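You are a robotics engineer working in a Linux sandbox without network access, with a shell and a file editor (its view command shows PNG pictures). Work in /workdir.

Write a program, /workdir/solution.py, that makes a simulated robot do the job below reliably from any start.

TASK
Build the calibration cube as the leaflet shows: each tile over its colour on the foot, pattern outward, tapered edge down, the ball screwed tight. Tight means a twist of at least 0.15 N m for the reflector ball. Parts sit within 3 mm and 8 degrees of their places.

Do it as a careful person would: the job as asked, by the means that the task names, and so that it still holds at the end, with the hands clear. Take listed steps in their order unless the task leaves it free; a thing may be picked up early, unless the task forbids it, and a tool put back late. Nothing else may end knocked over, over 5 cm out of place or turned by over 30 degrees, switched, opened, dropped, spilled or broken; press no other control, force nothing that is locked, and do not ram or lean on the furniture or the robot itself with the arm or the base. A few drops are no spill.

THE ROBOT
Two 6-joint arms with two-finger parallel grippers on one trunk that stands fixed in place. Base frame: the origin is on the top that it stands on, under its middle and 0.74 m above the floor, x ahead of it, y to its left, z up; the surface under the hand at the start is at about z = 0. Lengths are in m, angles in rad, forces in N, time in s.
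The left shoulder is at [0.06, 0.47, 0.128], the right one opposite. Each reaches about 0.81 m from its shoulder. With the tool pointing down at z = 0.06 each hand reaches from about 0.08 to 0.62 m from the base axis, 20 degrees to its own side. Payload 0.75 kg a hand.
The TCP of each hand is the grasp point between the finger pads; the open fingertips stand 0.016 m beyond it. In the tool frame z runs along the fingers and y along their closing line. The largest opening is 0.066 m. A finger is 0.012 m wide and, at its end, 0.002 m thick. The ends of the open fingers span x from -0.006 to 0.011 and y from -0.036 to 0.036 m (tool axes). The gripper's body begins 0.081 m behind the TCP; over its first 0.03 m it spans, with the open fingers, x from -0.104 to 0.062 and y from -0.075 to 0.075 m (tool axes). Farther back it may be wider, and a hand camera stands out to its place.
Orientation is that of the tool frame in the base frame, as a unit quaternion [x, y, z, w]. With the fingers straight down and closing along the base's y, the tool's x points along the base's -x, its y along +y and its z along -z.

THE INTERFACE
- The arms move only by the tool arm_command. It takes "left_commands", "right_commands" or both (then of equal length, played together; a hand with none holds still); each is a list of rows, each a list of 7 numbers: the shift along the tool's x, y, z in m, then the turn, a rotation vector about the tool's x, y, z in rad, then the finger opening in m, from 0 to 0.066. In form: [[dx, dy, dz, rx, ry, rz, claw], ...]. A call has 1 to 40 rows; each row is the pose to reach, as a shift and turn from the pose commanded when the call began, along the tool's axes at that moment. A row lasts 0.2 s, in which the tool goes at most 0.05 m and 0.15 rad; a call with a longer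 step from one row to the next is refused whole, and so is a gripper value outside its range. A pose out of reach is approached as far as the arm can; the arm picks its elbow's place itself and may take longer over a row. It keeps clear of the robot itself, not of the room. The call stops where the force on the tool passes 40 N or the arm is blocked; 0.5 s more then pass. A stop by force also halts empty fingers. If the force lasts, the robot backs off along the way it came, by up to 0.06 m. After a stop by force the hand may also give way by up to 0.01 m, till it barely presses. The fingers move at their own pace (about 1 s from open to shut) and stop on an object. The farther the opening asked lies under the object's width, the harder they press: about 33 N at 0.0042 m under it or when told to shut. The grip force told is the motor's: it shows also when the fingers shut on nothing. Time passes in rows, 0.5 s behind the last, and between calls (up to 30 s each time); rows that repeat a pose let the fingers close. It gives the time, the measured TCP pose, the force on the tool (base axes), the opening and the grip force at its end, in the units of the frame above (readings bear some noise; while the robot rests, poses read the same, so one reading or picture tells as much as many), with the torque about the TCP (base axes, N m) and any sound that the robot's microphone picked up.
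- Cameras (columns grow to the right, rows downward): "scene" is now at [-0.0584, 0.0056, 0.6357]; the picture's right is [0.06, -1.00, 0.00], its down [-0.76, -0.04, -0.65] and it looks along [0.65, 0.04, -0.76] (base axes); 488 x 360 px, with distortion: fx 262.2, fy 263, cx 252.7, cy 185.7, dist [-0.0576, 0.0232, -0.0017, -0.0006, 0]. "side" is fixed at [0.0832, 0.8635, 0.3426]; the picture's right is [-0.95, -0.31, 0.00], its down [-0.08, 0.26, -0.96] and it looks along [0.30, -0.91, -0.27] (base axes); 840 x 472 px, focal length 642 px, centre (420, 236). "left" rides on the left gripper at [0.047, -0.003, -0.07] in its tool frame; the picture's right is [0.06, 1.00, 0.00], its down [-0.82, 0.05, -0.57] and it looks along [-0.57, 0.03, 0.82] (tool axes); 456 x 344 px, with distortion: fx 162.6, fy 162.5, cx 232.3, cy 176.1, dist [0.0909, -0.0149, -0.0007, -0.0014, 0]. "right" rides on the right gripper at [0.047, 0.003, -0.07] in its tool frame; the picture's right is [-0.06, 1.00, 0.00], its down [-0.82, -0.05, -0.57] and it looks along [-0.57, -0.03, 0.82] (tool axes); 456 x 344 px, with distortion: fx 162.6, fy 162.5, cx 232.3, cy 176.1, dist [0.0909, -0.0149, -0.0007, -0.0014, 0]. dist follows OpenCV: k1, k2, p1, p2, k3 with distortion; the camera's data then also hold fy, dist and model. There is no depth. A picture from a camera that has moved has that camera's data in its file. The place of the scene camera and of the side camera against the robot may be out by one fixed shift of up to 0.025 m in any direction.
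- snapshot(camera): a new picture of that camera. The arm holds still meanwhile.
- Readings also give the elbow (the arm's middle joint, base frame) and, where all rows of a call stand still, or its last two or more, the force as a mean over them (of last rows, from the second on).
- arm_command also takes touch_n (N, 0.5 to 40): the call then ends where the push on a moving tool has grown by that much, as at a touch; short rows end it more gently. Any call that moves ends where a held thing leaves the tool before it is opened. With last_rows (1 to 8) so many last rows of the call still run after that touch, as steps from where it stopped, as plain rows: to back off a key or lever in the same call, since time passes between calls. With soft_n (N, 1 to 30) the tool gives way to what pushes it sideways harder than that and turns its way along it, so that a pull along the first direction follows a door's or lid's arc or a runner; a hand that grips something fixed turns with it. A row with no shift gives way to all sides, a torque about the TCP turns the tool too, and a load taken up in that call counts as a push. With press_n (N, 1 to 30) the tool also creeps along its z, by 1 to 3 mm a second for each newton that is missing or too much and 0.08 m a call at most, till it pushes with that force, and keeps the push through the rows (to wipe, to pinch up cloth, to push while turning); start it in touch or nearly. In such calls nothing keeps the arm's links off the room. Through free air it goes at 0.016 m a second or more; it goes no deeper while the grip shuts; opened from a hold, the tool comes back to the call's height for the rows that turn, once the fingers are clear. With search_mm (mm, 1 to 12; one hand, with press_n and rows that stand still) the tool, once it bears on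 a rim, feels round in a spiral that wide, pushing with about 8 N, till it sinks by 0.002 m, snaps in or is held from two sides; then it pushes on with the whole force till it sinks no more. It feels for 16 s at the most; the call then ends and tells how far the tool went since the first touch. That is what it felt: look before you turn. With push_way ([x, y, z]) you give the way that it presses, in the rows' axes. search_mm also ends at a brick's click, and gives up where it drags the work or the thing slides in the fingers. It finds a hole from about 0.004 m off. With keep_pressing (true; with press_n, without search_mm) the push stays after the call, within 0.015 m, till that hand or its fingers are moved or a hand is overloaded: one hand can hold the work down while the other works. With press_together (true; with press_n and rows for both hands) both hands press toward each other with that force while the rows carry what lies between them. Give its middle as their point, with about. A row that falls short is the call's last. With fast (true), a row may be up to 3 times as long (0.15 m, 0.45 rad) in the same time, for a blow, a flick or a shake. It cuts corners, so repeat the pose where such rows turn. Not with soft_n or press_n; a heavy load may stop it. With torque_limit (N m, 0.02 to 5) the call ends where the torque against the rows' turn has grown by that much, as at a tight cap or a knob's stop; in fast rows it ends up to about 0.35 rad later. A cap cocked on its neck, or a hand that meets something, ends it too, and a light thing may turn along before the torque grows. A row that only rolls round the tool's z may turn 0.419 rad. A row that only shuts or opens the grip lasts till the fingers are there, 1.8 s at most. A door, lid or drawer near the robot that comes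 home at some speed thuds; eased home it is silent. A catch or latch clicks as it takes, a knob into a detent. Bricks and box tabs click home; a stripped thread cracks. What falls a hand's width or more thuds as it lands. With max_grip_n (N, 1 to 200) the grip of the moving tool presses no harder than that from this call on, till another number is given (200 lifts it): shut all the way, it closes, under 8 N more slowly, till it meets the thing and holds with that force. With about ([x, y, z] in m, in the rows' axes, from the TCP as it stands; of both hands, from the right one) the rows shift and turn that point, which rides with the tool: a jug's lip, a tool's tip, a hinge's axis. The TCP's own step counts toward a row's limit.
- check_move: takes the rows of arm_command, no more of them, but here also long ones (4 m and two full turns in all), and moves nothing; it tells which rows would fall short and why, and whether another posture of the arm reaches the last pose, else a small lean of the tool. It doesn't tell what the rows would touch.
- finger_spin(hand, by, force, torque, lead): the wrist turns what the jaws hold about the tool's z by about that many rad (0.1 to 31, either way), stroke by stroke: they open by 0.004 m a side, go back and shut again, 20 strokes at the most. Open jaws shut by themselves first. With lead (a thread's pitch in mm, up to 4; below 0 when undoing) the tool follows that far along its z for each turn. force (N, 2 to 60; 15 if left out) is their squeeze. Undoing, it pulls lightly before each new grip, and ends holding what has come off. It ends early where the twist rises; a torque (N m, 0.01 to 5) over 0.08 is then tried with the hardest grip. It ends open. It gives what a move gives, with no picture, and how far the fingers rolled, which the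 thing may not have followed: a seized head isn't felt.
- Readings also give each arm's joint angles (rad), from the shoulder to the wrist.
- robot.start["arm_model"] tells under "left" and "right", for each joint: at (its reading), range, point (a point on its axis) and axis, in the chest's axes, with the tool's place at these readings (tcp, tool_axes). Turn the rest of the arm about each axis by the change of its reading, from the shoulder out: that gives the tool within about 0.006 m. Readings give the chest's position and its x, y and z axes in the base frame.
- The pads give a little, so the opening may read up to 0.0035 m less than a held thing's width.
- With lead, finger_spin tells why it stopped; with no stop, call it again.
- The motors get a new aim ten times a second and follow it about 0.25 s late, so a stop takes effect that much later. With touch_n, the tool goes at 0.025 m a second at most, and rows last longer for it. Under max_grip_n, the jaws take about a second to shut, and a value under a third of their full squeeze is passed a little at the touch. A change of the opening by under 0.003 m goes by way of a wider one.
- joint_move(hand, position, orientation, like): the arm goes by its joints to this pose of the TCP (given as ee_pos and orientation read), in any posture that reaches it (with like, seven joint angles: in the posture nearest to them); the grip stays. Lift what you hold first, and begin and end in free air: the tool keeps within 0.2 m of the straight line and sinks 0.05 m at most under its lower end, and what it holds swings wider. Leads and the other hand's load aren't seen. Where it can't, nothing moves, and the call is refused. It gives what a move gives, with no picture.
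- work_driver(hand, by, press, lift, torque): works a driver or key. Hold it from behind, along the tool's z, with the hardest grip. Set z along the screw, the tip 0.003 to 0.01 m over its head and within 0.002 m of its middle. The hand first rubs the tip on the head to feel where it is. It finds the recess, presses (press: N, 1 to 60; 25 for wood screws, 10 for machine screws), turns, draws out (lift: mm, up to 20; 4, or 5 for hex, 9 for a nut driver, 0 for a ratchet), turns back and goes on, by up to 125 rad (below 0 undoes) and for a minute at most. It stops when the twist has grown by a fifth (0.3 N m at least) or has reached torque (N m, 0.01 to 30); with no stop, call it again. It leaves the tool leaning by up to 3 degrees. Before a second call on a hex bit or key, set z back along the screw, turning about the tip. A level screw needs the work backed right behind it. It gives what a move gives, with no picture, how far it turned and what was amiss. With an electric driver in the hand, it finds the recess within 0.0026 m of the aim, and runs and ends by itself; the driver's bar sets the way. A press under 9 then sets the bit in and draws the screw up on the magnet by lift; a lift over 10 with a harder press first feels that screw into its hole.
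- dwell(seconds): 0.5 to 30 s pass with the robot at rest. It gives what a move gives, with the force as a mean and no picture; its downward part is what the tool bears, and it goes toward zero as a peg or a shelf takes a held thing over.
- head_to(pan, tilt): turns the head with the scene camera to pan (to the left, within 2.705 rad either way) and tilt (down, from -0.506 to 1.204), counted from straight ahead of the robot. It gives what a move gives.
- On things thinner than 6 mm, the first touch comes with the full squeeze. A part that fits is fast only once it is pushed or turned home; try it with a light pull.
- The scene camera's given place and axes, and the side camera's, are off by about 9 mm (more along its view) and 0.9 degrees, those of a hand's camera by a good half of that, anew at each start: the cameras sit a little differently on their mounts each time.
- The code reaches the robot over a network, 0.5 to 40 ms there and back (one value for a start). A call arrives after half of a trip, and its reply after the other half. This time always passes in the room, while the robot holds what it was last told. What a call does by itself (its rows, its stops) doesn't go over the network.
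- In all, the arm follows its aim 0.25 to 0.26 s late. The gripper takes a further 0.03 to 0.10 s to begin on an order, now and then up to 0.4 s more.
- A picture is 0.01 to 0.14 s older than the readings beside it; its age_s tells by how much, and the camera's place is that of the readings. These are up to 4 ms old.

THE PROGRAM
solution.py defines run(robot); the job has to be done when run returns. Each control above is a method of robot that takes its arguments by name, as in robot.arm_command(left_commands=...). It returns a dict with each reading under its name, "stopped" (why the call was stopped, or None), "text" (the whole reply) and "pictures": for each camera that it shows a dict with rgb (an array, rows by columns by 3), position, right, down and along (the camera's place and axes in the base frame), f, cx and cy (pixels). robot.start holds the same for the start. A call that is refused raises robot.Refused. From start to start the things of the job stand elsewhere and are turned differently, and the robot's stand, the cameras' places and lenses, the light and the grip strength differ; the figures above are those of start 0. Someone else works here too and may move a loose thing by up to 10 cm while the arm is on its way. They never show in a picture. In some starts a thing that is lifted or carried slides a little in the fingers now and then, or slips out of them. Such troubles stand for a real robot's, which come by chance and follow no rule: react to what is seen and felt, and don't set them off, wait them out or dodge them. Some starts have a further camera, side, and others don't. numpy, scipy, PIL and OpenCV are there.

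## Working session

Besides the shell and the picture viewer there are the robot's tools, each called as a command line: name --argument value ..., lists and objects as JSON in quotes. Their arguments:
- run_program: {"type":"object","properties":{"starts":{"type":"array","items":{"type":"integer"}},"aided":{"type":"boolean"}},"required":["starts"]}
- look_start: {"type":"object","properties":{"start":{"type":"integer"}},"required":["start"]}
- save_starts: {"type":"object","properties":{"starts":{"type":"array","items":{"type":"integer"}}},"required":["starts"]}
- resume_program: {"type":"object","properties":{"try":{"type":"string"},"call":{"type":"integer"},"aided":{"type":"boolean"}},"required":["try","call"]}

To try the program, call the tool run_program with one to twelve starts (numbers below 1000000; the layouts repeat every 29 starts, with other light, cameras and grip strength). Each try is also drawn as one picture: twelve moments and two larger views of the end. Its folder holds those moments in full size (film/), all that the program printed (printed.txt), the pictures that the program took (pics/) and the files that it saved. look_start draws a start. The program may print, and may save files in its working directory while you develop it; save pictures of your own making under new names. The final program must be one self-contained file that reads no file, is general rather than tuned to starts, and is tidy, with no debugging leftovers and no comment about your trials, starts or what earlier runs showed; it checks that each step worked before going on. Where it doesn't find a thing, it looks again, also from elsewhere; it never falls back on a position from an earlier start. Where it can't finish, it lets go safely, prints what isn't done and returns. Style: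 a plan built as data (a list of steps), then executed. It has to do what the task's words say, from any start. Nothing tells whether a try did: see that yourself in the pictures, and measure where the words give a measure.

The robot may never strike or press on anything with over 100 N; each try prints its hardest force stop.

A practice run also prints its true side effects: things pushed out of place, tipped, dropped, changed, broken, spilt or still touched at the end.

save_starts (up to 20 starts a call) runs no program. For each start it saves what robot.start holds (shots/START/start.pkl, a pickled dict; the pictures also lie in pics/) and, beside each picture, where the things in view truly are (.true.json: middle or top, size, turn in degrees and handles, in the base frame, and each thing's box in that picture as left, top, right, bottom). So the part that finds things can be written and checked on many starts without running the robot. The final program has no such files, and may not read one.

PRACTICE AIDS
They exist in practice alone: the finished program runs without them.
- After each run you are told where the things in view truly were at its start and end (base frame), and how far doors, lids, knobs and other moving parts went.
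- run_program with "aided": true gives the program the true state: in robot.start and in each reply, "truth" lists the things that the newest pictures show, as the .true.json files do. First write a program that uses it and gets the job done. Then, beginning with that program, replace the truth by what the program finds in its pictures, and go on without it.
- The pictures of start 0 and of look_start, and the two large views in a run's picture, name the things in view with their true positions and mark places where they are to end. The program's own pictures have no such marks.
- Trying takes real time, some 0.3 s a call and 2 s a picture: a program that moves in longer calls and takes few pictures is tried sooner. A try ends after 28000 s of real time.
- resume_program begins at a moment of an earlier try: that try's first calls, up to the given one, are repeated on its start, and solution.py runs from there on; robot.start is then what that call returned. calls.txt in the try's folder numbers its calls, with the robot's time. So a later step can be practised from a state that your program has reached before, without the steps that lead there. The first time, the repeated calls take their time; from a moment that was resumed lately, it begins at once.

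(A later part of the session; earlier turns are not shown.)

```bash
cd /workdir; cat src/20_edges.py src/30_models.py src/50_parts.py
```

```text
# ---------------------------------------------------------------- pictures and model fitting

PAINT = {"wood": (200, 170, 118), "white": (195, 197, 197), "black": (45, 45, 47),
         "red": (185, 55, 52), "green": (55, 138, 74), "blue": (56, 88, 168),
         "yellow": (205, 168, 35), "holder": (170, 125, 85), "holder's top": (190, 152, 105),
         "ball": (150, 160, 175)}


def has_wood_hue(rgb):
    hue = rgb / (rgb.sum(-1, keepdims=True) + 1) - np.divide(PAINT["wood"], sum(PAINT["wood"]))
    return np.linalg.norm(hue, axis=-1) < 0.06


class Picture:
    """A camera's picture, freed of lens distortion and enlarged twice."""

    def __init__(self, data):
        raw = np.asarray(data["rgb"], np.float32)
        lens = np.array([[data["f"], 0, data["cx"]], [0, data.get("fy", data["f"]), data["cy"]], [0, 0, 1]])
        self.f, self.centre = 2 * data["f"], np.array([2 * data["cx"] + 0.5, 2 * data["cy"] + 0.5])
        ideal = np.array([[self.f, 0, self.centre[0]], [0, self.f, self.centre[1]], [0, 0, 1]])
        height, width = raw.shape[:2]
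        u, v = cv2.initUndistortRectifyMap(lens, np.array(data.get("dist", np.zeros(5)), float), None, ideal,
                                           (2 * width, 2 * height), cv2.CV_32FC1)
        self.rgb = cv2.remap(raw, u, v, cv2.INTER_CUBIC, borderMode=cv2.BORDER_REPLICATE).clip(0, 255)
        self.valid = (u > 1) & (u < width - 2) & (v > 1) & (v < height - 2)
        axes = np.array([data["right"], data["down"], data["along"]], float).T
        self.stated = pose(data["position"], Rotation.from_matrix(axes).as_matrix())
        self.wood, self.open = wood_of(self), self.valid.astype(np.float32)

    def project(self, points):
        return self.centre + self.f * points[..., :2] / np.maximum(points[..., 2:], 1e-3)

    def rays(self, pixels):
        flat = (np.asarray(pixels, float) - self.centre) / self.f
        return np.concatenate([flat, np.ones_like(flat[..., :1])], -1)

    def shows(self, pixels):
        u, v = np.round(pixels).astype(int).T
        height, width = self.valid.shape
        return (u >= 0) & (u < width) & (v >= 0) & (v < height) & self.valid[v.clip(0, height - 1), u.clip(0, width - 1)]

    def sample(self, pixels):
        return cv2.remap(self.rgb, pixels.astype(np.float32), None, cv2.INTER_LINEAR, borderMode=cv2.BORDER_REPLICATE)

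    def paints(self, pixels):
        """The colours at these pixels, freed of the light's cast."""
        return self.sample(pixels) / self.wood * PAINT["wood"]

    def cover(self, model, T):
        """Leaves out of all searching what this model, posed in the camera, hides."""
        for solid in model:
            pixels = self.project(carry(T, solid.corners)).clip(-5000, 5000)
            cv2.fillConvexPoly(self.open, cv2.convexHull(pixels.astype(np.int32)), 0)


class Solid:
    """A convex piece of a model. Without a paint it only hides what lies behind it."""

    def __init__(self, corners, paint=None, traced=True):
        self.corners, self.paint, self.traced = np.array(corners, float), paint, traced and paint is not None
        planes = ConvexHull(self.corners).equations
        self.planes = planes[np.unique(planes.round(6), axis=0, return_index=True)[1]]
        self.middle = self.corners.mean(0)
        self.radius = np.linalg.norm(self.corners - self.middle, axis=1).max()

    def moved(self, T):
        return Solid(carry(T, self.corners), self.paint, self.traced)


def cast(scene, rays):
    """Depth and colour of the first solid along each ray; a scene lists (model, pose in the camera)."""
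    depth = np.full(len(rays), np.inf)
    colour = np.tile(np.array(PAINT["wood"], float), (len(rays), 1))
    length = np.linalg.norm(rays, axis=1)
    for model, T in scene:
        eye, ways = inv(T)[:3, 3], rays @ T[:3, :3]
        for solid in model:
            to = solid.middle - eye
            near = np.flatnonzero(to @ to - (ways @ to / length) ** 2 < solid.radius ** 2)
            if not len(near):
                continue
            slope = ways[near] @ solid.planes[:, :3].T
            at = -(solid.planes[:, :3] @ eye + solid.planes[:, 3]) / np.where(slope == 0, 1e-12, slope)
            enter, leave = np.where(slope < 0, at, 0).max(1), np.where(slope >= 0, at, np.inf).min(1)
            hit = (enter < leave) & (enter < depth[near])
            depth[near[hit]] = enter[hit]
            colour[near[hit]] = PAINT.get(solid.paint, np.nan)
    return depth, colour


def outline(picture, model, T, spacing):
    """Points along the outlines of a model's solids, with their outward normals in the picture."""
    points, normals, colours = [np.zeros((0, 3))], [np.zeros((0, 2))], [np.zeros((0, 3))]
    for solid in model:
        seen = carry(T, solid.corners)
        if not solid.traced or seen[:, 2].min() < 5 * MM:
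            continue
        pixels = picture.project(seen)
        ring = cv2.convexHull(pixels.astype(np.float32), returnPoints=False).ravel()
        for a, b in zip(ring, np.roll(ring, -1)):
            side = pixels[b] - pixels[a]
            length = np.hypot(*side)
            if length < 1.5:
                continue
            count = min(max(int(length / spacing), 1), 200)
            share = (np.arange(count)[:, None] + 0.5) / count
            share = share * seen[a, 2] / (share * seen[a, 2] + (1 - share) * seen[b, 2])
            points.append(solid.corners[a] + share * (solid.corners[b] - solid.corners[a]))
            normals.append(np.tile([side[1] / length, -side[0] / length], (count, 1)))
            colours.append(np.tile(PAINT[solid.paint], (count, 1)))
    return np.vstack(points), np.vstack(normals), np.vstack(colours)


def trace(picture, scene, index, reach, spacing=4.0):
    """Looks for the visible edges of one model of a scene, up to `reach` pixels from where they should be.

    Gives the model's points, the normals, each edge's place along its normal, and whether it was found.
    """
    model, T = scene[index]
    points, normals, own = outline(picture, model, T, spacing)
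    seen = carry(T, points)
    pixels = picture.project(seen)
    keep = picture.shows(pixels - 4 * normals) & picture.shows(pixels + 4 * normals)
    points, normals, own, seen, pixels = (a[keep] for a in (points, normals, own, seen, pixels))
    if not len(points):
        return points, normals, np.zeros(0), np.zeros(0, bool)
    along = normals[:, ::-1] * [1, -1]
    probes = [pixels + a * normals + b * along for a, b in ((-0.3, 0), (-3, 0), (0.6, 0), (3.5, 0), (2, 2.5), (2, -2.5))]
    depth, colour = cast(scene, picture.rays(np.vstack(probes)))
    depth, colour = depth.reshape(6, -1), colour.reshape(6, -1, 3)
    beyond = picture.paints((pixels + (reach + 3) * normals)[None])[0]
    off_table = np.isinf(depth[2]) & ~has_wood_hue(beyond) & (np.linalg.norm(beyond - own, axis=1) > 50)
    contrast = np.where(off_table[:, None], beyond, colour[2]) - own
    keep = ((colour[:2] == own).all((0, 2)) & (colour[3:] == colour[2]).all((0, 2))
            & (depth[2] > seen[:, 2] - 1.5 * MM) & (np.linalg.norm(contrast, axis=1) > 50))
    points, normals, pixels, along, contrast = (a[keep] for a in (points, normals, pixels, along, contrast))
    if not len(points):
        return points, normals, np.zeros(0), np.zeros(0, bool)
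    offsets = np.arange(-reach - 3, reach + 4)
    line = pixels[:, None] + offsets[:, None] * normals[:, None]
    profile = sum(picture.sample(line + b * along[:, None]) for b in (-1.5, 0, 1.5)) / 3
    size = np.linalg.norm(contrast, axis=1)
    profile = np.einsum("ijk,ik->ij", profile, contrast / size[:, None])
    rise = profile[:, 4:] + profile[:, 3:-1] - profile[:, 1:-3] - profile[:, :-4]
    offsets, rows = offsets[2:-2], np.arange(len(points))
    peaks = (rise[:, 1:-1] >= rise[:, :-2]) & (rise[:, 1:-1] > rise[:, 2:])
    merit = peaks * np.minimum(rise[:, 1:-1], size[:, None]) / (1 + (offsets[1:-1] / reach) ** 2)
    best = merit.argmax(1) + 1
    before, top, after = rise[rows, best - 1], rise[rows, best], rise[rows, best + 1]
    found = peaks[rows, best - 1] & (top > 0.16 * size)
    fine = offsets[best] + 0.5 * (after - before) / np.maximum(2 * top - before - after, 1e-6)
    return points, normals, np.einsum("ij,ij->i", pixels, normals) + np.where(found, fine, 0), found


@dataclass
class Fit:
    """The parameters that fit best, and for each fitted model how many of its edge points agree."""
    x: np.ndarray
    agreeing: list
    expected: list

    def share(self, k=0):
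        return self.agreeing[k] / max(self.expected[k], 1)

    def merit(self):
        """The first model's share, taken as less where few points were to be seen."""
        return self.agreeing[0] / (self.expected[0] + 20)

    def good(self, k=0, share=0.7, points=25):
        return self.share(k) >= share and self.agreeing[k] >= points


def fit(views, prior, reaches=(14, 7, 3), start=None):
    """Fits parameters x, of standard deviations `prior` about zero, so that models lie on their edges.

    views(x) lists (picture, scene, number of leading models of that scene that are fitted).
    """
    x = np.zeros(len(prior)) if start is None else np.array(start, float)
    prior = np.r_[prior, 0.3]
    x = np.r_[x, 0.0]                   # the last parameter is the blur's spread of bright over dark, in pixels
    for reach in reaches:
        edges = [(v, k, *trace(picture, scene, k, reach, 4.0 if reach < 10 else 6.0))
                 for v, (picture, scene, count) in enumerate(views(x[:-1])) for k in range(count)]
        found = np.concatenate([edge[5] for edge in edges])

        def misses(x):
            shown = views(x[:-1])
            return np.concatenate([np.einsum("ij,ij->i", shown[v][0].project(carry(shown[v][1][k][1], points)), normals) - at
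                                   for v, k, points, normals, at, _ in edges]) + x[-1]

        slopes = np.array([misses(x + d) - misses(x) for d in np.diag(prior * 1e-3)]).T * 1e3
        for scale in np.geomspace(max(reach * 0.7, 1.2), max(reach * 0.2, 0.7), 6):
            miss = misses(x)
            weight = found / (1 + (miss / scale) ** 2) ** 2 / scale ** 2
            certainty = slopes.T @ (slopes * weight[:, None]) + np.eye(len(x))
            x = x - prior * np.linalg.solve(certainty, slopes.T @ (weight * miss) + x / prior)
    agree = np.split(found & (np.abs(misses(x)) < 1.3), np.cumsum([len(edge[5]) for edge in edges])[:-1])
    return Fit(x[:-1], [int(points.sum()) for points in agree], [len(points) for points in agree])


# ---------------------------------------------------------------- shapes (sizes in mm)

def box(x, y, z, paint=None, traced=True):
    return Solid(np.array(list(product(x, y, z))) * MM, paint, traced)


def cylinder(radius, z, paint=None, sides=24):
    around = np.arange(sides) * 2 * np.pi / sides
    return Solid(np.array([(radius * np.cos(a), radius * np.sin(a), c) for a in around for c in z]) * MM, paint)


def joined(*solids, paint=None):
    return Solid(np.vstack([solid.corners for solid in solids]), paint)


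COLOURS = ("blue", "yellow", "red", "green")        # anticlockwise round the foot, from its x axis


def foot_model():
    top, ink = 14, (14, 14.02)
    model = [box((-65, 65), (-65, 65), (top - 0.02, top), "white", traced=False),
             box((-64.9, 64.9), (-64.9, 64.9), (0, top - 0.1)), cylinder(20, (top, 19)), cylinder(14, (19, 60)),
             box((-8, 8), (-8, 8), (60, 69)), cylinder(3.3, (69, 139), sides=8)]
    for k, colour in enumerate(COLOURS):
        model.append(box((39, 59.8), (-26, 26), ink, colour).moved(turn(z=k * QUARTER)))
    for x, y, side in product((-46.8, 46.8), (-46.8, 46.8), (-13, 13)):
        model.append(box((x, x + side), (y, y + side), ink, "black"))
    return model


def frame_model():
    post = [((22.1, 29.3), (22.1, 29.3)), ((27.3, 29.3), (18.6, 22.1)), ((18.6, 22.1), (27.3, 29.3)),
            ((20.7, 22.7), (18.6, 22.1)), ((18.6, 22.1), (20.7, 22.7))]
    quarter = [box(x, y, (6, 56), "black") for x, y in post] + [box((8.4, 29.3), (-29.3, 29.3), (0, 6), "black")]
    return [solid.moved(turn(z=k * QUARTER)) for k in range(4) for solid in quarter]


def lid_model():
    return [box((-29.3, 29.3), (-29.3, 29.3), (4, 9), "black"), box((-19.7, 19.7), (-19.7, 19.7), (0, 4), "black"),
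            cylinder(11, (9, 19), "black")]


def ball_model():
    k = np.arange(200) + 0.5
    up, around = 1 - k / 100, k * np.pi * (3 - np.sqrt(5))
    globe = np.c_[np.sqrt(1 - up ** 2) * np.cos(around), np.sqrt(1 - up ** 2) * np.sin(around), up]
    return [Solid((globe * 12.6 + [0, 0, 25.5]) * MM, "ball"),
            joined(cylinder(10.9, (0.4, 11)), cylinder(5, (0, 14)), paint="black")]


def tile_model(colour):
    """A tile standing on its tapered edge, with its pattern toward +x."""
    return [joined(box((-2, 2), (-21.5, 21.5), (2.3, 50)), box((-0.8, 0.8), (-20.4, 20.4), (0, 1)), paint=colour),
            box((2, 2.02), (-18.1, 18.1), (3.4, 39.6), "white"), box((2.02, 2.04), (-14.8, 14.8), (6.7, 36.3), "black"),
            box((2.04, 2.06), (-10.5, 10.5), (11, 32))]


@lru_cache(maxsize=32)
def finger_model(opening):
    """The ends of the two fingers in the tool frame, with the rest of them as mere cover."""
    ends = np.array([(8.92, -0.1, 16), (-0.89, -0.1, 16), (8.92, 1.68, 16), (-0.89, 1.68, 16)])
    roots = np.array([(15.1, 2.9, -14), (-11.68, 2.9, -14), (15.1, 14.45, -14), (-11.68, 14.45, -14)])
    link = np.array([(x, y, z) for x, z in ((17, -30), (34, -45), (2, -45), (27, -58)) for y in (6, 30)])
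    pieces = [(np.r_[ends, roots], "black"), (np.r_[roots + [0, 0, 0.1], ends + 2.2 * (roots - ends)], None), (link, None)]
    return [Solid((corners * MM + [0, opening / 2, 0]) * [1, side, 1], paint) for side in (-1, 1) for corners, paint in pieces]


FOOT, FRAME, LID, BALL = foot_model(), frame_model(), lid_model(), ball_model()
TILES = {colour: tile_model(colour) for colour in COLOURS}
UPENDED = shift(z=0.05) @ turn(x=np.pi)     # a tile end for end
OVERTURNED = shift(z=0.013) @ turn(y=np.pi)     # the lid with its plate in the same place
PITCH = 0.066                           # from one slot of the tiles' holder to the next
HOLDER = [box((side * 2.3, side * 22), (-36, 36), z, paint, traced=False)       # round one tile
          for side in (-1, 1) for z, paint in (((-6, 11.9), "holder"), ((11.9, 12), "holder's top"))]
LEAFLET = [joined(box((0, 30), (-210, 210), (0, 0.1)), box((26, 30), (-210, 210), (49.9, 50)), paint="white"),
           joined(box((26, 193), (-209, 209), (0, 50)), box((137, 140), (-210, 210), (264, 265)))]
PALM = [box((-104, 65), (-78, 78), (-160, -81)), box((25, 72), (-25, 25), (-95, -50)), cylinder(50, (-250, -160), sides=8)]
TRUNK = [cylinder(58, (0, 50), sides=12), cylinder(42, (50, 130), sides=12),
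         joined(cylinder(32, (110, 120), sides=8), cylinder(28, (400, 410), sides=8).moved(shift(-0.12)))]
WALL = [box((0, 100), (-900, 900), (0, 900))]
ARM_BASE = [cylinder(115, (0, 22), sides=12), cylinder(82, (22, 180), sides=12)]


# ---------------------------------------------------------------- room between things

def skin(model, spacing=0.01):
    """Points all over the surface of a model."""
    points = []
    for solid in model:
        for a, b, c in solid.corners[ConvexHull(solid.corners).simplices]:
            n = int(max(norm(b - a), norm(c - b), norm(a - c)) / spacing) + 1
            points += [a + (i * (b - a) + j * (c - a)) / n for i in range(n + 1) for j in range(n + 1 - i)]
    points = np.array(points)
    return points[np.unique((points / spacing * 2).round(), axis=0, return_index=True)[1]]


@lru_cache(maxsize=16)
def hand_skin(opening):
    fingers = finger_model(opening)
    return np.vstack([skin(PALM, 0.02), skin(fingers), *(solid.corners for solid in fingers)])


def clearances(points, scene, enough=0.03):
    """How near the points come to each model of a scene, and to the table; `enough` at the most."""
    found = []
    for model, T in scene:
        local, least = carry(inv(T), points), enough
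        corners = np.vstack([solid.corners for solid in model])
        local = local[((local > corners.min(0) - enough) & (local < corners.max(0) + enough)).all(1)]
        for solid in model if len(local) else ():
            least = min(least, (local @ solid.planes[:, :3].T + solid.planes[:, 3]).max(1).min())
        found.append(least)
    return np.array([*found, min(points[:, 2].min(), enough)])


# ---------------------------------------------------------------- the parts and how each is handled

LEANS = np.array([0, -10, -20, 10, -30, -40, 20, 30, -50, 40, -60, 50, 60, 70, 80, 90]) * DEG     # below 0: toward the camera
LEAN_COSTS = [0, 0.25, 1, 1.5, 2.25, 4, 5, 9, 10, 12, 14, 15, 18, 21, 24, 28]


@dataclass(eq=False)
class Grasp:
    tool: np.ndarray            # in the part's axes
    width: float                # between the fingers when they are shut on it
    opening: float              # of the fingers round it
    cost: float = 0.0
    passing: bool = False       # it only serves to pass the part to the other hand
    failures: int = 0


@dataclass(eq=False)
class Part:
    name: str
    model: list
    seat: np.ndarray            # its place in the foot's axes
    period: float               # it is the same after this turn about its upright axis
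    pinch: Grasp                # the grasp to fit it with; its pose is that of the fingertips' lowest corner
    sides: int                  # from how many sides that grasp can be taken
    over: float                 # the height over its seat to which it is carried
    rims: tuple                 # the heights over its seat at which it has to enter something
    rests: list                 # how it can lie on the table, upright first
    spares: tuple = ()          # where it can be pinched when it has fallen over
    guard: float = 0.0          # the height over its seat that the fingertips must keep
    sway: float = 3.0           # by how many degrees it may be found to have swung in the fingers
    in_frame: bool = False      # the frame, not the foot, sets its place
    pose: np.ndarray = None     # where it lies
    slot: np.ndarray = None     # a tile's place in the holder
    near_seat: bool = False     # it was last known to be over its seat
    built: bool = False

    def __post_init__(self):
        self.skin = skin(self.model)
        self.middle = (self.skin.min(0) + self.skin.max(0)) / 2
        self.is_tile = self.name.endswith("tile")

    def turns(self):
        """The turns that leave it as it is."""
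        return [turn(z=yaw) for yaw in np.arange(0, 2 * np.pi - DEG, self.period)]

    def grasps(self, rise=0.0):
        """The grasps to fit it with, the cheapest first."""
        for (lean, cost), side in product(zip(LEANS, LEAN_COSTS), np.pi + np.arange(self.sides) * 2 * np.pi / self.sides):
            pinch = shift(z=rise + (2 * np.cos(lean) + 5 * abs(np.sin(lean))) * MM) @ self.pinch.tool
            yield replace(self.pinch, tool=turn(z=side) @ pinch @ turn(y=lean) @ DOWN @ inv(PAD), cost=cost)

    def lifts(self):
        """Grasps from about above, to take it from where it has fallen."""
        found = []
        for spare, spin, lean, roll in product(self.spares, self.turns(), np.arange(0, 360, 15) * DEG, (STILL, REVERSED)):
            pads = spin @ spare.tool @ turn(y=lean) @ DOWN @ roll
            slant = tilt_of(self.pose @ pads @ DOWN)
            if slant < 50 * DEG:
                tool = pads @ shift(z=-5 * MM * np.tan(slant)) @ inv(PAD)
                found.append(replace(spare, tool=tool, cost=spare.cost + (slant / (12 * DEG)) ** 2, passing=True))
        return sorted(found, key=lambda grasp: grasp.cost)

    def stands(self, T):
        """Whether a tile with this pose is in the holder."""
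        return bool(self.is_tile and T is not None and tilt_of(T) < 0.35 and T[2, 3] < 0.015)

    @property
    def standing(self):
        return self.stands(self.pose)

    def with_holder(self, T):
        return self.model + HOLDER if self.stands(T) else self.model


def make_parts():
    frame = Part("frame", FRAME, shift(z=0.06), QUARTER, Grasp(shift(-0.024, 0, 0.024), 0.0583, WIDE), sides=4,
                 over=0.1, rims=(0.009,), rests=[STILL, shift(z=0.0293) @ turn(y=QUARTER), shift(z=0.056) @ turn(y=np.pi)],
                 spares=(Grasp(shift(0.023, 0, 0.008), 0.0583, WIDE),))
    edges = (Grasp(shift(z=0.025), 0.0423, 0.052), Grasp(shift(z=0.013), 0.0423, 0.052, cost=6),
             *(Grasp(shift(0, y, 0.025) @ turn(x=QUARTER), 0.0493, 0.059, cost=4 + abs(y) / 0.004) for y in (0, -0.008, 0.008)))
    tiles = [Part(f"{colour} tile", TILES[colour], turn(z=k * QUARTER) @ shift(0.025, 0, 0.066), 2 * np.pi,
                  Grasp(shift(z=0.028), 0.0423, 0.053), sides=2, over=0.078, rims=(0.05,),
                  rests=[shift(z=0.006), *(shift(z=0.002) @ turn(y=angle) for angle in (QUARTER, -QUARTER))],
                  spares=edges, guard=0.056, in_frame=True)
             for k, colour in enumerate(COLOURS)]
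    lid = Part("lid", LID, shift(z=0.112), QUARTER, Grasp(shift(z=0.01), 0.0211, 0.036), sides=12,
               over=0.052, rims=(0.0265, 0.004), rests=[STILL, shift(z=0.019) @ turn(y=np.pi)],
               spares=(Grasp(shift(z=0.0075), 0.0583, WIDE),), in_frame=True)
    ball = Part("ball", BALL, shift(z=0.138), 30 * DEG, Grasp(shift(z=0.004), 0.0208, 0.04), sides=12,
                over=0.028, rims=(0.002,), rests=[STILL, shift(z=0.0107) @ turn(y=85 * DEG)], sway=0.5)
    return {part.name: part for part in (frame, *tiles, lid, ball)}
```

```bash
cd /workdir; cat src/10_geometry.py src/40_arm.py; cat dev/vis.py view/t.py dev/dbg.py dev/mk.sh dev/resume.sh
```

```text
from contextlib import suppress
from dataclasses import dataclass, replace
from functools import lru_cache
from itertools import product

import cv2
import numpy as np
from scipy.spatial import ConvexHull
from scipy.spatial.transform import Rotation

MM = 0.001
DEG = np.pi / 180
QUARTER = np.pi / 2
STILL = np.eye(4)


# ---------------------------------------------------------------- poses (4 x 4 matrices)

def pose(place=(0, 0, 0), axes=np.eye(3)):
    T = np.eye(4)
    T[:3, :3], T[:3, 3] = axes, place
    return T


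def step(v):
    """The pose of a shift and a rotation vector."""
    return pose(v[:3], cv2.Rodrigues(np.array(v[3:6], float))[0])


def as_step(T):
    return np.r_[T[:3, 3], Rotation.from_matrix(T[:3, :3]).as_rotvec()]


def shift(x=0.0, y=0.0, z=0.0):
    return pose((x, y, z))


def turn(x=0.0, y=0.0, z=0.0):
    return step((0, 0, 0, x, y, z))


def inv(T):
    return pose(-T[:3, :3].T @ T[:3, 3], T[:3, :3].T)


def carry(T, points):
    return np.asarray(points) @ T[:3, :3].T + T[:3, 3]


def gap(start, end):
    """The shift and the turn, both in the base's axes, from one pose to another."""
    return np.r_[end[:3, 3] - start[:3, 3], cv2.Rodrigues(end[:3, :3] @ start[:3, :3].T)[0].ravel()]


def nudged(T, v):
    """The pose after a shift and a turn on the spot, both in the base's axes."""
    return pose(T[:3, 3] + v[:3], turn(*v[3:6])[:3, :3] @ T[:3, :3])


REVERSED = turn(z=np.pi)


def yaw_of(T):
    return np.arctan2(T[1, 0] - T[0, 1], T[0, 0] + T[1, 1])


def tilt_of(T):
    return np.arccos(np.clip(T[2, 2], -1, 1))


def upright(T):
    """The pose set flat on the table."""
    return shift(*T[:2, 3]) @ turn(z=yaw_of(T))


def wrap(angle, period=2 * np.pi):
    return (angle + period / 2) % period - period / 2


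def spread(place, angle):
    """Standard deviations of a step, from mm and degrees (one number or three of each)."""
    return np.r_[np.ones(3) * place * MM, np.ones(3) * angle * DEG]


def norm(v):
    return float(np.linalg.norm(v))


def is_near(T, other, place, angle):
    """Whether two poses are within so many mm and degrees of each other."""
    return norm(gap(T, other) / spread(place, angle)) < 1


# ---------------------------------------------------------------- the arms

UP = np.array([0.0, 0.0, 1.0])
DOWN = turn(y=np.pi)                    # fingers straight down, camera on the robot's side
WIDE = 0.066
PAD = shift(0.004, 0, 0.014)            # where the fingertips pinch, in the tool frame
MOUNT = {"left": step(np.r_[np.array([48, -2.7, -70]) * MM, np.array([-28.08, -26.46, 83.6]) * DEG]),
         "right": step(np.r_[np.array([48, 2.7, -70]) * MM, np.array([-26.88, -28.55, 90.18]) * DEG])}
DEAD_BAND = np.array([3.5, 14, -8, 3, 3, 3]) * 1e-3       # of each joint, from its friction (rad)
SHAKE = (2, 1.3, 2.2, 2, 2, 2), (0.32, 0.8, 1.2, 0.8, 0.8, 0.8)    # a glide's first and last shake, in dead bands
JOINTS = [0, 1, 3, 4, 5, 6]
FOLDED = np.array([-0.18, -0.28, 1.83, 0, 1.6, -0.18])      # the left arm's posture out of the way
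WRIST = (0, 0, -0.2)
FULL_STRETCH = 0.606                    # from shoulder to wrist; there the elbow locks straight


class Trouble(Exception):
    """A step did not work."""


class NoWay(Trouble):
    """There is no way for a move; nothing was touched."""


class Arm:
    """One arm with its gripper and camera. It learns from its pictures how far its readings are out."""

    def __init__(self, robot, side):
        self.robot, self.side = robot, side
        model = robot.start["arm_model"][side]
        chest = pose(robot.start["chest position"], np.array(robot.start["chest axes"]).T)
        self.zero, self.limits = np.array(model["at"])[JOINTS], np.array(model["range"])[JOINTS]
        self.points = carry(chest, model["point"])[JOINTS]
        self.axes = np.array(model["axis"])[JOINTS] @ chest[:3, :3].T
        self.axes /= np.linalg.norm(self.axes, axis=1)[:, None]
        self.home = chest @ pose(model["tcp"], Rotation.from_matrix(np.array(model["tool_axes"]).T).as_matrix())
        self.shoulder = self.points[1]
        self.sense = np.sign(self.axes[5] @ self.home[:3, 2])       # of the last joint, about the tool's z
        self.mount = MOUNT[side]
        self.bias = np.zeros(9)         # an offset of each joint, then a shift of the whole arm
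        self.doubt = np.diag(np.r_[np.array([0.7, 0.7, 0.7, 2.5, 2.5, 3]) * DEG, np.array([8, 8, 4]) * MM] ** 2)
        self.opening, self.calibrated = WIDE, False
        self.held, self.grasp = None, None
        self.parked = FOLDED * [np.sign(self.shoulder[1]), 1, 1, 1, 1, np.sign(self.shoulder[1])]
        self.note(robot.start)
        self.aim, self.slack = self.joints, 6.0

    def forward(self, joints):
        """The tool's pose as the motors read it, and its Jacobian."""
        T, points, axes = np.eye(4), [], []
        for point, axis, angle in zip(self.points, self.axes, joints - self.zero):
            points.append(T[:3, :3] @ point + T[:3, 3])
            axes.append(T[:3, :3] @ axis)
            spin = cv2.Rodrigues(axis * angle)[0]
            T = T @ pose(point - spin @ point, spin)
        T = T @ self.home
        return T, np.vstack([np.cross(axes, T[:3, 3] - points).T, np.transpose(axes)])

    def tool_at(self, joints):
        return shift(*self.bias[6:]) @ self.forward(joints + self.bias[:6])[0]

    @property
    def tool(self):
        return self.tool_at(self.joints)

    @property
    def camera(self):
        return self.tool @ self.mount

    @property
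    def is_parked(self):
        return norm(self.aim - self.parked) < 0.01

    @property
    def hold(self):
        """The pose of the held part in the tool frame."""
        return inv(self.grasp.tool)

    @hold.setter
    def hold(self, T):
        self.grasp = replace(self.grasp, tool=inv(T))

    @property
    def has_lost(self):
        return self.held is not None and self.width < self.grasp.width - 0.008

    def learn(self, tool):
        """Takes in a sighting of the tool's true pose (a Kalman filter)."""
        self.doubt = self.doubt + np.diag(np.r_[np.full(6, 0.03 * DEG), np.full(3, 0.4 * MM)] ** 2)
        slopes = np.c_[self.forward(self.joints + self.bias[:6])[1], np.eye(6)[:, :3]]
        gain = self.doubt @ slopes.T @ np.linalg.inv(slopes @ self.doubt @ slopes.T + np.diag(spread(0.25, 0.12) ** 2))
        self.bias = self.bias + gain @ gap(self.tool, tool)
        self.doubt = self.doubt - gain @ slopes @ self.doubt

    def solve(self, read, joints):
        """Joint angles near the given ones at which the motors read this pose, or None."""
        for _ in range(25):
            T, jacobian = self.forward(joints)
            miss = gap(T, read)
            if norm(miss) < 1e-6:
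                return joints
            change = np.linalg.solve(jacobian.T @ jacobian + 1e-6 * np.eye(6), jacobian.T @ miss)
            joints = joints + change / max(1, 2 * np.abs(change).max())
        return None

    def posture(self, tool, near=None):
        """Elbow-up joint angles that truly give this tool pose, or None."""
        tool = shift(*-self.bias[6:]) @ tool
        wrist = carry(tool, WRIST) - self.shoulder
        if not 0.15 < norm(wrist) < FULL_STRETCH - 0.003:
            return None
        if near is None:
            was = carry(self.home, WRIST) - self.shoulder
            swing = wrap(np.arctan2(wrist[1], wrist[0]) - np.arctan2(was[1], was[0])) * np.sign(self.axes[0, 2])
            seed = np.array([self.zero[0] + swing, 0.2, 1.4, 0, 1.5, 0])
            seed[5] = as_step(inv(self.forward(seed)[0]) @ tool)[3:] @ self.home[:3, :3].T @ self.axes[5]
        joints = self.solve(tool, seed if near is None else near + self.bias[:6])
        if joints is None:
            return None
        joints = joints - self.bias[:6]
        if near is None:
            joints[3:] = wrap(joints[3:] * [1, -1, 1] + [np.pi, 0, np.pi] if wrap(joints[4]) < 0 else joints[3:])
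        inside = (joints > self.limits[:, 0] + 0.02) & (joints < self.limits[:, 1] - 0.02)
        return joints if inside.all() and abs(joints[3]) < 2.7 and joints[4] > 0.15 else None

    def line(self, joints, target):
        """Postures along a straight line of the tool, or None."""
        start = self.tool_at(joints)
        way = gap(start, target)
        count = int(max(norm(way[:3]) / 0.02, norm(way[3:]) / 0.2)) + 1
        path = []
        for part in np.outer(np.arange(1, count + 1) / count, way):
            joints = self.posture(nudged(start, part), joints)
            if joints is None:
                return None
            path.append(joints)
        return path

    def strain(self, joints):
        """How near a posture is to the arm's limits: 0 if it is far from them, infinite if it leaves no room to move."""
        stretch = norm(carry(self.forward(joints)[0], WRIST) - self.shoulder)
        if stretch > FULL_STRETCH - 0.007:
            return np.inf
        over = [(stretch - 0.55) / 0.022, (stretch - 0.59) / 0.0015, (0.22 - stretch) / 0.03, (abs(joints[5]) - 2.3) / 0.25,
                (abs(joints[3]) - 1.2) / 0.3, (0.6 - joints[4]) / 0.2, (joints[4] - 1.9) / 0.12]
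        return float((np.maximum(over, 0) ** 2).sum())

    def drawn_back(self, tool, inward, upward):
        """A tool pose moved toward the shoulder and up."""
        way = (self.shoulder - tool[:3, 3])[:2]
        return shift(*way / norm(way) * inward, upward) @ tool

    def ways_out(self, joints):
        """Ever safer ways to leave a posture: at once, upward, and upward and then folded."""
        tool = self.tool_at(joints)
        lines = (self.line(joints, self.drawn_back(tool, pull, max(0.23 - tool[2, 3], 0.02))) for pull in (0, 0.03, 0.06, 0.1))
        up = next((line for line in lines if line and self.strain(line[-1]) < np.inf), [])[::-3][::-1]
        return [[], up, [*up, np.r_[joints[0], FOLDED[1:5], joints[5]]]]

    def shape(self, joints):
        """Points on the hand and on what it holds."""
        points = hand_skin(self.grasp.width if self.held else self.opening)
        if self.held:
            points = np.vstack([points, carry(self.hold, self.held.skin)])
        return carry(self.tool_at(joints), points)

    def bulk(self):
        """The hand and what it holds, as a scene."""
        hand = PALM + finger_model(self.grasp.width if self.held else self.opening), self.tool
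        return [hand, (self.held.model, self.tool @ self.hold)] if self.held else [hand]

    def note(self, reply):
        side = self.side
        read = pose(reply[side + "_ee_pos"], Rotation.from_quat(reply[side + "_orientation"]).as_matrix())
        joints = np.array(reply[side + "_joint angles"])[JOINTS]
        solved = self.solve(read, joints)
        self.joints = joints if solved is None else solved
        self.width, self.reply = reply[side + "_width"], reply

    def command(self, rows, aim, **options):
        """One call of the arm that is to end at this aim; tells why it stopped, if it did."""
        rows = [[*map(float, row), self.opening] for row in rows]
        self.note(self.robot.arm_command(**{self.side + "_commands": rows}, **options))
        stopped = self.reply["stopped"] or ("short of its aim" if "out of reach" in self.reply["text"] else None)
        if stopped:
            self.aim, self.slack = self.joints, 6.0
        else:
            self.aim, self.slack = aim, min(self.slack + 0.05 + (np.abs(aim - self.aim)[:5].max() / 0.15) ** 2, 6.0)
        if self.has_lost:
            raise Trouble(f"the {self.held.name} slipped out of the fingers")
        return stopped

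    def send(self, path, **options):
        """Runs the aim through these postures, one a row."""
        for first in range(0, len(path), 40):
            part, origin = path[first:first + 40], inv(self.forward(self.aim)[0])
            stopped = self.command([as_step(origin @ self.forward(joints)[0]) for joints in part], part[-1], **options)
            if stopped:
                raise (Trouble if self.reply["stopped"] else NoWay)(f"the {self.side} arm was {stopped}")

    def roll(self, angle, pace=0.4, rest=0, **options):
        """Turns the tool about its own axis by less than half a turn, and then keeps still for some rows."""
        count = int(abs(angle) / pace) + 1
        rows = [(0, 0, 0, 0, 0, angle * min(k / count, 1)) for k in range(1, count + rest + 1)]
        return self.command(rows, self.aim + np.eye(6)[5] * angle * self.sense, **options)

    def follow(self, postures, pace=0.03, **options):
        """Moves through the postures, by at most `pace` a row."""
        path = []
        for start, end in zip([self.aim, *postures], postures):
            speed = self.forward((start + end) / 2)[1] @ (end - start)
            count = int(max(norm(speed[:3]) / pace, norm(speed[3:]) / 0.11, np.abs(end - start).max() / 0.11)) + 1
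            path += list(np.linspace(start, end, count + 1)[1:])
        self.send(path, **options)

    def way_to(self, target, start=None):
        path = self.line(self.aim if start is None else start, target)
        if path is None:
            raise Trouble(f"the {self.side} arm cannot reach {target[:3, 3].round(3)}")
        return path

    def go(self, target, **options):
        """Moves the tool along a straight line."""
        self.follow(self.way_to(target), **options)

    def glide(self, target, free=True, back=UP):
        """Moves a short way precisely: a fading shake of the aim keeps the joints from sticking.

        In free air it always comes from the side `back`, so that friction acts the same way each time. What is
        then left between the aim and the joints is sag, and the aim is corrected for it.
        """
        start, rise = self.aim, []
        if free and gap(target, self.tool_at(self.aim))[:3] @ back < 0.006:
            rise = self.way_to(shift(*0.014 * back) @ target)
            start, rise = self.way_to(shift(*0.01 * back) @ target, rise[-1])[-1], rise + 2 * rise[-1:]
        postures = np.array([start, *self.way_to(target, start)])
        count = max(12, 5 * len(postures) - 5)
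        shares = np.r_[np.arange(1, count + 1) / count, np.ones(4)] * (len(postures) - 1)
        path = np.transpose([np.interp(shares, range(len(postures)), joint) for joint in postures.T])
        path += np.linspace(*SHAKE, len(path)) * DEAD_BAND * (-1) ** np.arange(len(path))[::-1, None]
        self.send([*rise, *path, postures[-1]])
        if free:
            self.slack = self.slack / (self.slack + 1)
            self.aim = self.aim + self.slack * (self.joints - self.aim)

    def grip(self, opening, **options):
        self.opening = float(np.clip(opening, 0, WIDE))
        self.send([self.aim], **options)

    def look(self):
        picture = Picture(self.robot.snapshot(camera=self.side)["pictures"][self.side])
        picture.cover(*self.fingers())
        if self.held:
            picture.cover(self.held.model, inv(self.mount) @ self.hold)
        return picture

    def fingers(self):
        """The fingers as the hand's camera sees them."""
        return finger_model(round(self.width, 4)), inv(self.mount)

    def find_mount(self, pictures):
        """Finds where the camera sits on the hand from how it sees the open fingers."""
        fingers, mount = self.fingers()[0], MOUNT[self.side]
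        result = fit(lambda x: [(picture, [(fingers, inv(mount @ step(x)))], 1) for picture in pictures],
                     spread((4, 4, 6), 0.5), (40, 25, 14, 7, 3))
        if sum(result.agreeing) > 0.6 * sum(result.expected):
            self.mount = mount @ step(result.x)
import glob,pickle,os,sys,time,json
_src=''.join(open(f).read() for f in sorted(glob.glob('/workdir/src/[1-9]*.py')))
exec(compile(_src,'/workdir/view/_all.py','exec'),globals()); open('/workdir/view/_all.py','w').write(_src)
sys.path.insert(0,'/workdir/dev')
from sheet import sheet
np.set_printoptions(precision=3,suppress=True,linewidth=190)
def loadp(f):
    d=pickle.load(open(f,'rb')); return Picture(d['pic']),d
def ee(r,h): return pose(r[h+'_ee_pos'],Rotation.from_quat(r[h+'_orientation']).as_matrix())
def mmdeg(v): return np.r_[v[:3]*1000,np.degrees(v[3:6])]
def draw(pic,scene,count=1,zoom=1,gamma=0.7,crop=None,reach=3):
    im=(255*(pic.rgb[...,::-1]/255)**gamma).astype(np.uint8)
    im=cv2.resize(im,None,fx=zoom,fy=zoom,interpolation=cv2.INTER_CUBIC); allp=[]
    for k in range(count):
        P,n,at,ok=trace(pic,scene,k,reach)
        uv=pic.project(carry(scene[k][1],P)); m=np.abs((uv*n).sum(1)-at); allp.append(uv)
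        for p,o,e in zip(uv,ok,m):
            cv2.circle(im,tuple(int(round(((c+.5)*zoom-.5)*16)) for c in p),int(16*max(1,zoom*.5)),(0,255,0) if o and e<1.3 else (0,0,255) if not o else (255,0,255),-1,cv2.LINE_AA,4)
    if crop is True:
        a=np.vstack(allp); crop=(*(a.min(0)-25).clip(0),*(a.max(0)+25)) if len(a) else None
    if crop is not None: im=im[int(crop[1]*zoom):int(crop[3]*zoom),int(crop[0]*zoom):int(crop[2]*zoom)]
    return im
def true_pose(t): return shift(*t['centre'][:2],t['foot_top_z'][0])@turn(z=t['yaw']*DEG)
def truth(s):
    T={}
    for f in glob.glob(f'/workdir/shots/{s%29}/pics/*.true.json'):
        for t in json.load(open(f))['things']: T[t['name']]=t
    return T
def restore(J,st):
    J.table=st.get('table') or (np.array([-.05,-.55]),np.array([.62,.55])); J.foot,J.play,J.eye=st['foot'],st['play'],st['eye']; J.fixtures=[(globals()[n],T) for n,T in st['fixtures'] if n in('WALL','LEAFLET')]
    for n,d in st['parts'].items(): vars(J.parts[n]).update(d)
    for a,d in zip(J.arms,st['arms']): vars(a).update(d); a.held=J.parts.get(d['held']); a.grasp=Grasp(**d['grasp']) if d.get('grasp') else None
    return J
class _R: pass
def job(f):
    d=pickle.load(open(glob.glob(f)[0],'rb')); r=_R(); r.start=pickle.load(open('/workdir/shots/0/start.pkl','rb')); J=restore(Job(r),d['state'])
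    if 'pic' in d:
        J.pic=Picture(dict(d['pic'],rgb=cv2.imread(glob.glob(f)[0][:-4]+'.jpg')[...,::-1])); J.truth=d['truth']; J.arm=dict(left=J.arms[0],right=J.arms[1]).get(d['camera'])
        if J.arm:
            J.pic.cover(*J.arm.fingers())
            if J.arm.held: J.pic.cover(J.arm.held.model,inv(J.arm.mount)@J.arm.hold)
            J.arm.look=lambda:J.pic
    return J
import sys; sys.path.insert(0,'/workdir/dev')
import vis
from vis import *
ims=[]
for n in (75,78,86,87):
    J=job(f'runs/039_start133/s{n:03d}.pkl'); a=J.arm; pic=J.pic
    hold=a.hold; out=[]
    _f=fit
    def spy(views,*x,**k):
        r=_f(views,*x,**k); out.append((views,r)); return r
    vis.fit=spy
    try: J.sight(a,picture=pic)
    except Trouble as e: print(e)
    vis.fit=_f
    for views,r in (out[0],out[-1]):
        sc=views(r.x)[0][1]; print(n,r.agreeing,r.expected,mmdeg(r.x[12:]))
        ims.append(draw(pic,[sc[1],sc[0],*sc[2:]],1,zoom=1.5,crop=(300,0,680,380),gamma=.55))
sheet(ims,'view/a.png',4,0.85)

import pickle as _pk, time as _time, traceback as _tb
np.set_printoptions(precision=1, suppress=True, linewidth=250)
_S=dict(n=0,calls=0,name='',truth={},clock=0,job=None); _LOG=open('log.txt','w',buffering=1)
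def log(*a): print(f"[{_S['calls']:4d} {_S['clock']:5.0f}]",*a,file=_LOG)
def mmdeg(v): return np.r_[v[:3]*1000,np.degrees(v[3:6])]
def pp(T): return None if T is None else mmdeg(as_step(T))
class _Robot:
    def __init__(s,r): s._r=r; s.start=r.start; s.Refused=r.Refused; s.seen(r.start)
    def seen(s,r):
        for t in r.get('truth') or []:
            old=_S['truth'].get(t['name']); _S['truth'][t['name']]=t
            if old is None or norm(np.array(old['centre'])-t['centre'])>.0025 or abs(old['tilt']-t['tilt'])>3: log('      TRUTH',t['name'],t['centre'],'yaw',t['yaw'],'tilt',t['tilt'])
            else: _S['truth'][t['name']]=old
    def __getattr__(s,name):
        def call(**k):
            r=getattr(s._r,name)(**k); _S['calls']+=1; _S['clock']=r.get('clock',_S['clock']); s.seen(r)
            heard=[l for l in r['text'].split('\n') if 'heard' in l or 'sound' in l]
            heard+=[l for l in r['text'].split('\n') if 'out of reach' in l]
            if r.get('stopped') or heard: log('   !!',name,r.get('stopped'),heard)
            if name=='snapshot':
                p=dict(r['pictures'][k['camera']]); _S['n']+=1; _S['name']=f"s{_S['n']:03d}"
                cv2.imwrite(_S['name']+'.jpg',np.asarray(p.pop('rgb'))[...,::-1],[cv2.IMWRITE_JPEG_QUALITY,97,cv2.IMWRITE_JPEG_SAMPLING_FACTOR,cv2.IMWRITE_JPEG_SAMPLING_FACTOR_444])
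                _pk.dump(dict(pic=p,truth=r.get('truth'),state=_state(_S['job']),camera=k['camera'],calls=_S['calls']),open(_S['name']+'.pkl','wb'))
            return r
        return call
def _state(J):
    A=lambda a:{k:(v.name if k=='held' and v else vars(v) if k=='grasp' and v else v) for k,v in vars(a).items() if k not in('robot','reply')}
    names={id(m):n for n,m in dict(WALL=WALL,TRUNK=TRUNK,ARM_BASE=ARM_BASE,LEAFLET=LEAFLET,HOLDER=HOLDER).items()}
    return dict(arms=[A(a) for a in J.arms],parts={n:dict(pose=p.pose,slot=p.slot,near_seat=p.near_seat,built=p.built,seat=p.seat) for n,p in J.parts.items()},table=J.table,foot=J.foot,play=J.play,eye=J.eye,fixtures=[(names[id(m)],T) for m,T in J.fixtures])
def _restore(J,st):
    J.table=st.get('table') or (np.array([-.05,-.55]),np.array([.62,.55])); J.foot,J.play,J.eye=st['foot'],st['play'],st['eye']; J.fixtures=[(globals()[n],T) for n,T in st['fixtures']]
    for n,d in st['parts'].items(): vars(J.parts[n]).update(d)
    for a,d in zip(J.arms,st['arms']): vars(a).update(d); a.held=J.parts.get(d['held']); a.grasp=Grasp(**d['grasp']) if d.get('grasp') else None
def overlay(pic,scene,count):
    im=(255*(pic.rgb[...,::-1]/255)**0.7).astype(np.uint8)
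    for k in range(count):
        P,n,at,ok=trace(pic,scene,k,3)
        uv=pic.project(carry(scene[k][1],P)); m=np.abs((uv*n).sum(1)-at)
        for p,o,e in zip(uv,ok,m):
            cv2.circle(im,tuple(int(round(c*16)) for c in p),14,(0,255,0) if o and e<1.3 else (0,0,255) if not o else (255,0,255),-1,cv2.LINE_AA,4)
    cv2.imwrite('o'+_S['name'][1:]+'.jpg',im,[1,80])
_fit=fit; _Q=[0]
def fit(views,prior,*a,**k):
    r=_fit(views,prior,*a,**k)
    if not _Q[0]:
        overlay(*views(r.x)[-1])
        log('     fit',_S['name'],*[f'{a}/{b}' for a,b in zip(r.agreeing,r.expected)],*[mmdeg(r.x[i:i+6]) for i in range(0,len(r.x)-5,6)])
    return r
_measure=World.measure
def measure(s,arm,part,picture,guesses,*a,**k):
    _Q[0]=1
    try: share,T=_measure(s,arm,part,picture,guesses,*a,**k)
    finally: _Q[0]=0
    if T is not None:
        v=inv(arm.camera); overlay(picture,[(part.with_holder(T)+s.beside(arm,part),v@T),arm.fingers(),*((m,v@p) for m,p in s.cube()+s.loose(part))],1)
    log('     measure',_S['name'],part.name,len(guesses),round(share,2),*([] if T is None else [mmdeg(gap(guesses[0],T)),'mid',carry(T,part.middle)*1000,'tilt',round(tilt_of(T)/DEG)]))
    return share,T
World.measure=measure
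def _hook(cls,name,after=None,before=None):
    f=getattr(cls,name)
    def g(s,*a,**k):
        if before: log(name,*before(s,*a,**k))
        try: r=f(s,*a,**k)
        except Trouble as e: log('  TROUBLE in',name,e); raise
        if after: log(' ',name,*after(r,s,*a,**k))
        return r
    setattr(cls,name,g); return f,g
def _F(a): r=a.reply; return ['F',r[a.side+'_wrist_force'],'Mz',r[a.side+'_torque'][2],'w',round(a.width*1000,1)]
_hook(Job,'bring',lambda r,s,arm,spin,h,nudge=(0,0),free=True:[round(h*1000,1),'' if free else 'guided','seen',mmdeg(r),*_F(arm)])
_G=lambda g:g and ['passing'*g.passing,'cost',round(g.cost,1),pp(g.tool),'lean',round(tilt_of(g.tool@inv(DOWN))/DEG)]
_hook(Job,'choose',lambda r,s,p:[p.name,r[0].side,*_G(r[1]),'slant',round(tilt_of(p.pose@r[1].tool@DOWN)/DEG)])
_hook(Job,'candidates',lambda r,s,p,*a,**k:[p.name,*[f'{carry(T,p.middle)*1000}t{tilt_of(T)/DEG:.0f}' for T in r[:4]]])
_hook(Job,'find_foot',lambda r,s,*a:[pp(r)])
_hook(Job,'best_meeting',lambda r,s,a,p,g:[pp(r),*_G(g)])
_hook(Job,'way_round',lambda r,s,*a:[r and pp(r[0])])
_hook(Job,'identify',lambda r,s,*a:[r])
_hook(Job,'check_hold',lambda r,s,a:[r,pp(a.grasp.tool)])
_hook(Job,'hand_over',lambda r,s,a:[r.side])
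_hook(Job,'set_down',lambda r,s,a:[])
_hook(Job,'calibrate',lambda r,s,a:[a.side,'bias',a.bias[:6]/DEG,a.bias[6:]*1000,'foot',pp(s.foot)])
_hook(Job,'settle',lambda r,s,a,T:[mmdeg(as_step(inv(T)@a.tool))])
_hook(Job,'take',lambda r,s,a,p,g:[p.name,*_F(a)])
_hook(Job,'standing_out',lambda r,s,*a:[r])
_hook(Job,'is_seated',lambda r,s,p:[p.name,r])
_hook(Job,'follow_ball',lambda r,s,a,p:[round(p.seat[2,3]*1000,1),'foot',pp(s.foot)])
_hook(Job,'travel',lambda r,s,a,q:[a.side,np.round(a.aim/DEG)])
_hook(Job,'recover',None,lambda s:[])
_hook(Arm,'roll',lambda r,a,ang,*x,**k:[round(ang,2),'J6',round(a.joints[5],3),'lag',round((a.aim[5]-a.joints[5])*1000),'z',round(a.tool[2,3]*1000,1),*_F(a)])
def _step(k,title,action):
    def go(J,*a):
        log('=====',k,title); _pk.dump(dict(state=_state(J),calls=_S['calls']),open(f'step{k}_{_S["calls"]}.pkl','wb')); return action(J,*a)
    return go
PLAN[:]=[(t,_step(k,t,f),*a) for k,(t,f,*a) in enumerate(PLAN)]
_init=Job.__init__
RESUME=None
def _new(s,robot):
    _init(s,robot); _S['job']=s
    if RESUME: 
        _restore(s,RESUME)
        for a in s.arms: a.note(robot.start)
Job.__init__=_new
_run=run
def run(robot):
    try: _run(_Robot(robot))
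    except Exception: log(_tb.format_exc()); raise
    log('END cpu',_time.process_time())
#!/bin/bash
# build solution.py from src + debug helpers + an experiment
cd /workdir; cat src/[1-9]*.py dev/dbg.py "$@" > solution.py; python3 -m py_compile solution.py
#!/bin/bash
# dev/resume.sh RUN STEP [extra.py]: builds solution.py to resume from the first time that step began
cd /workdir; f=$(ls runs/$1/step$2_*.pkl | sort -t_ -k3 -n | head -1); [ -n "$PK" ] && f=$PK
python3 - "$f" $2 <<'P' > view/_res.py
import sys,base64
print(f"\nimport base64 as _b\n_d=_pk.loads(_b.b64decode({base64.b64encode(open(sys.argv[1],'rb').read())!r}))\nRESUME=_d['state']; _S['calls']=_d['calls']; PLAN[:]=PLAN[{sys.argv[2]}:]")
P
dev/mk.sh view/_res.py "${@:3}"; echo $f
```

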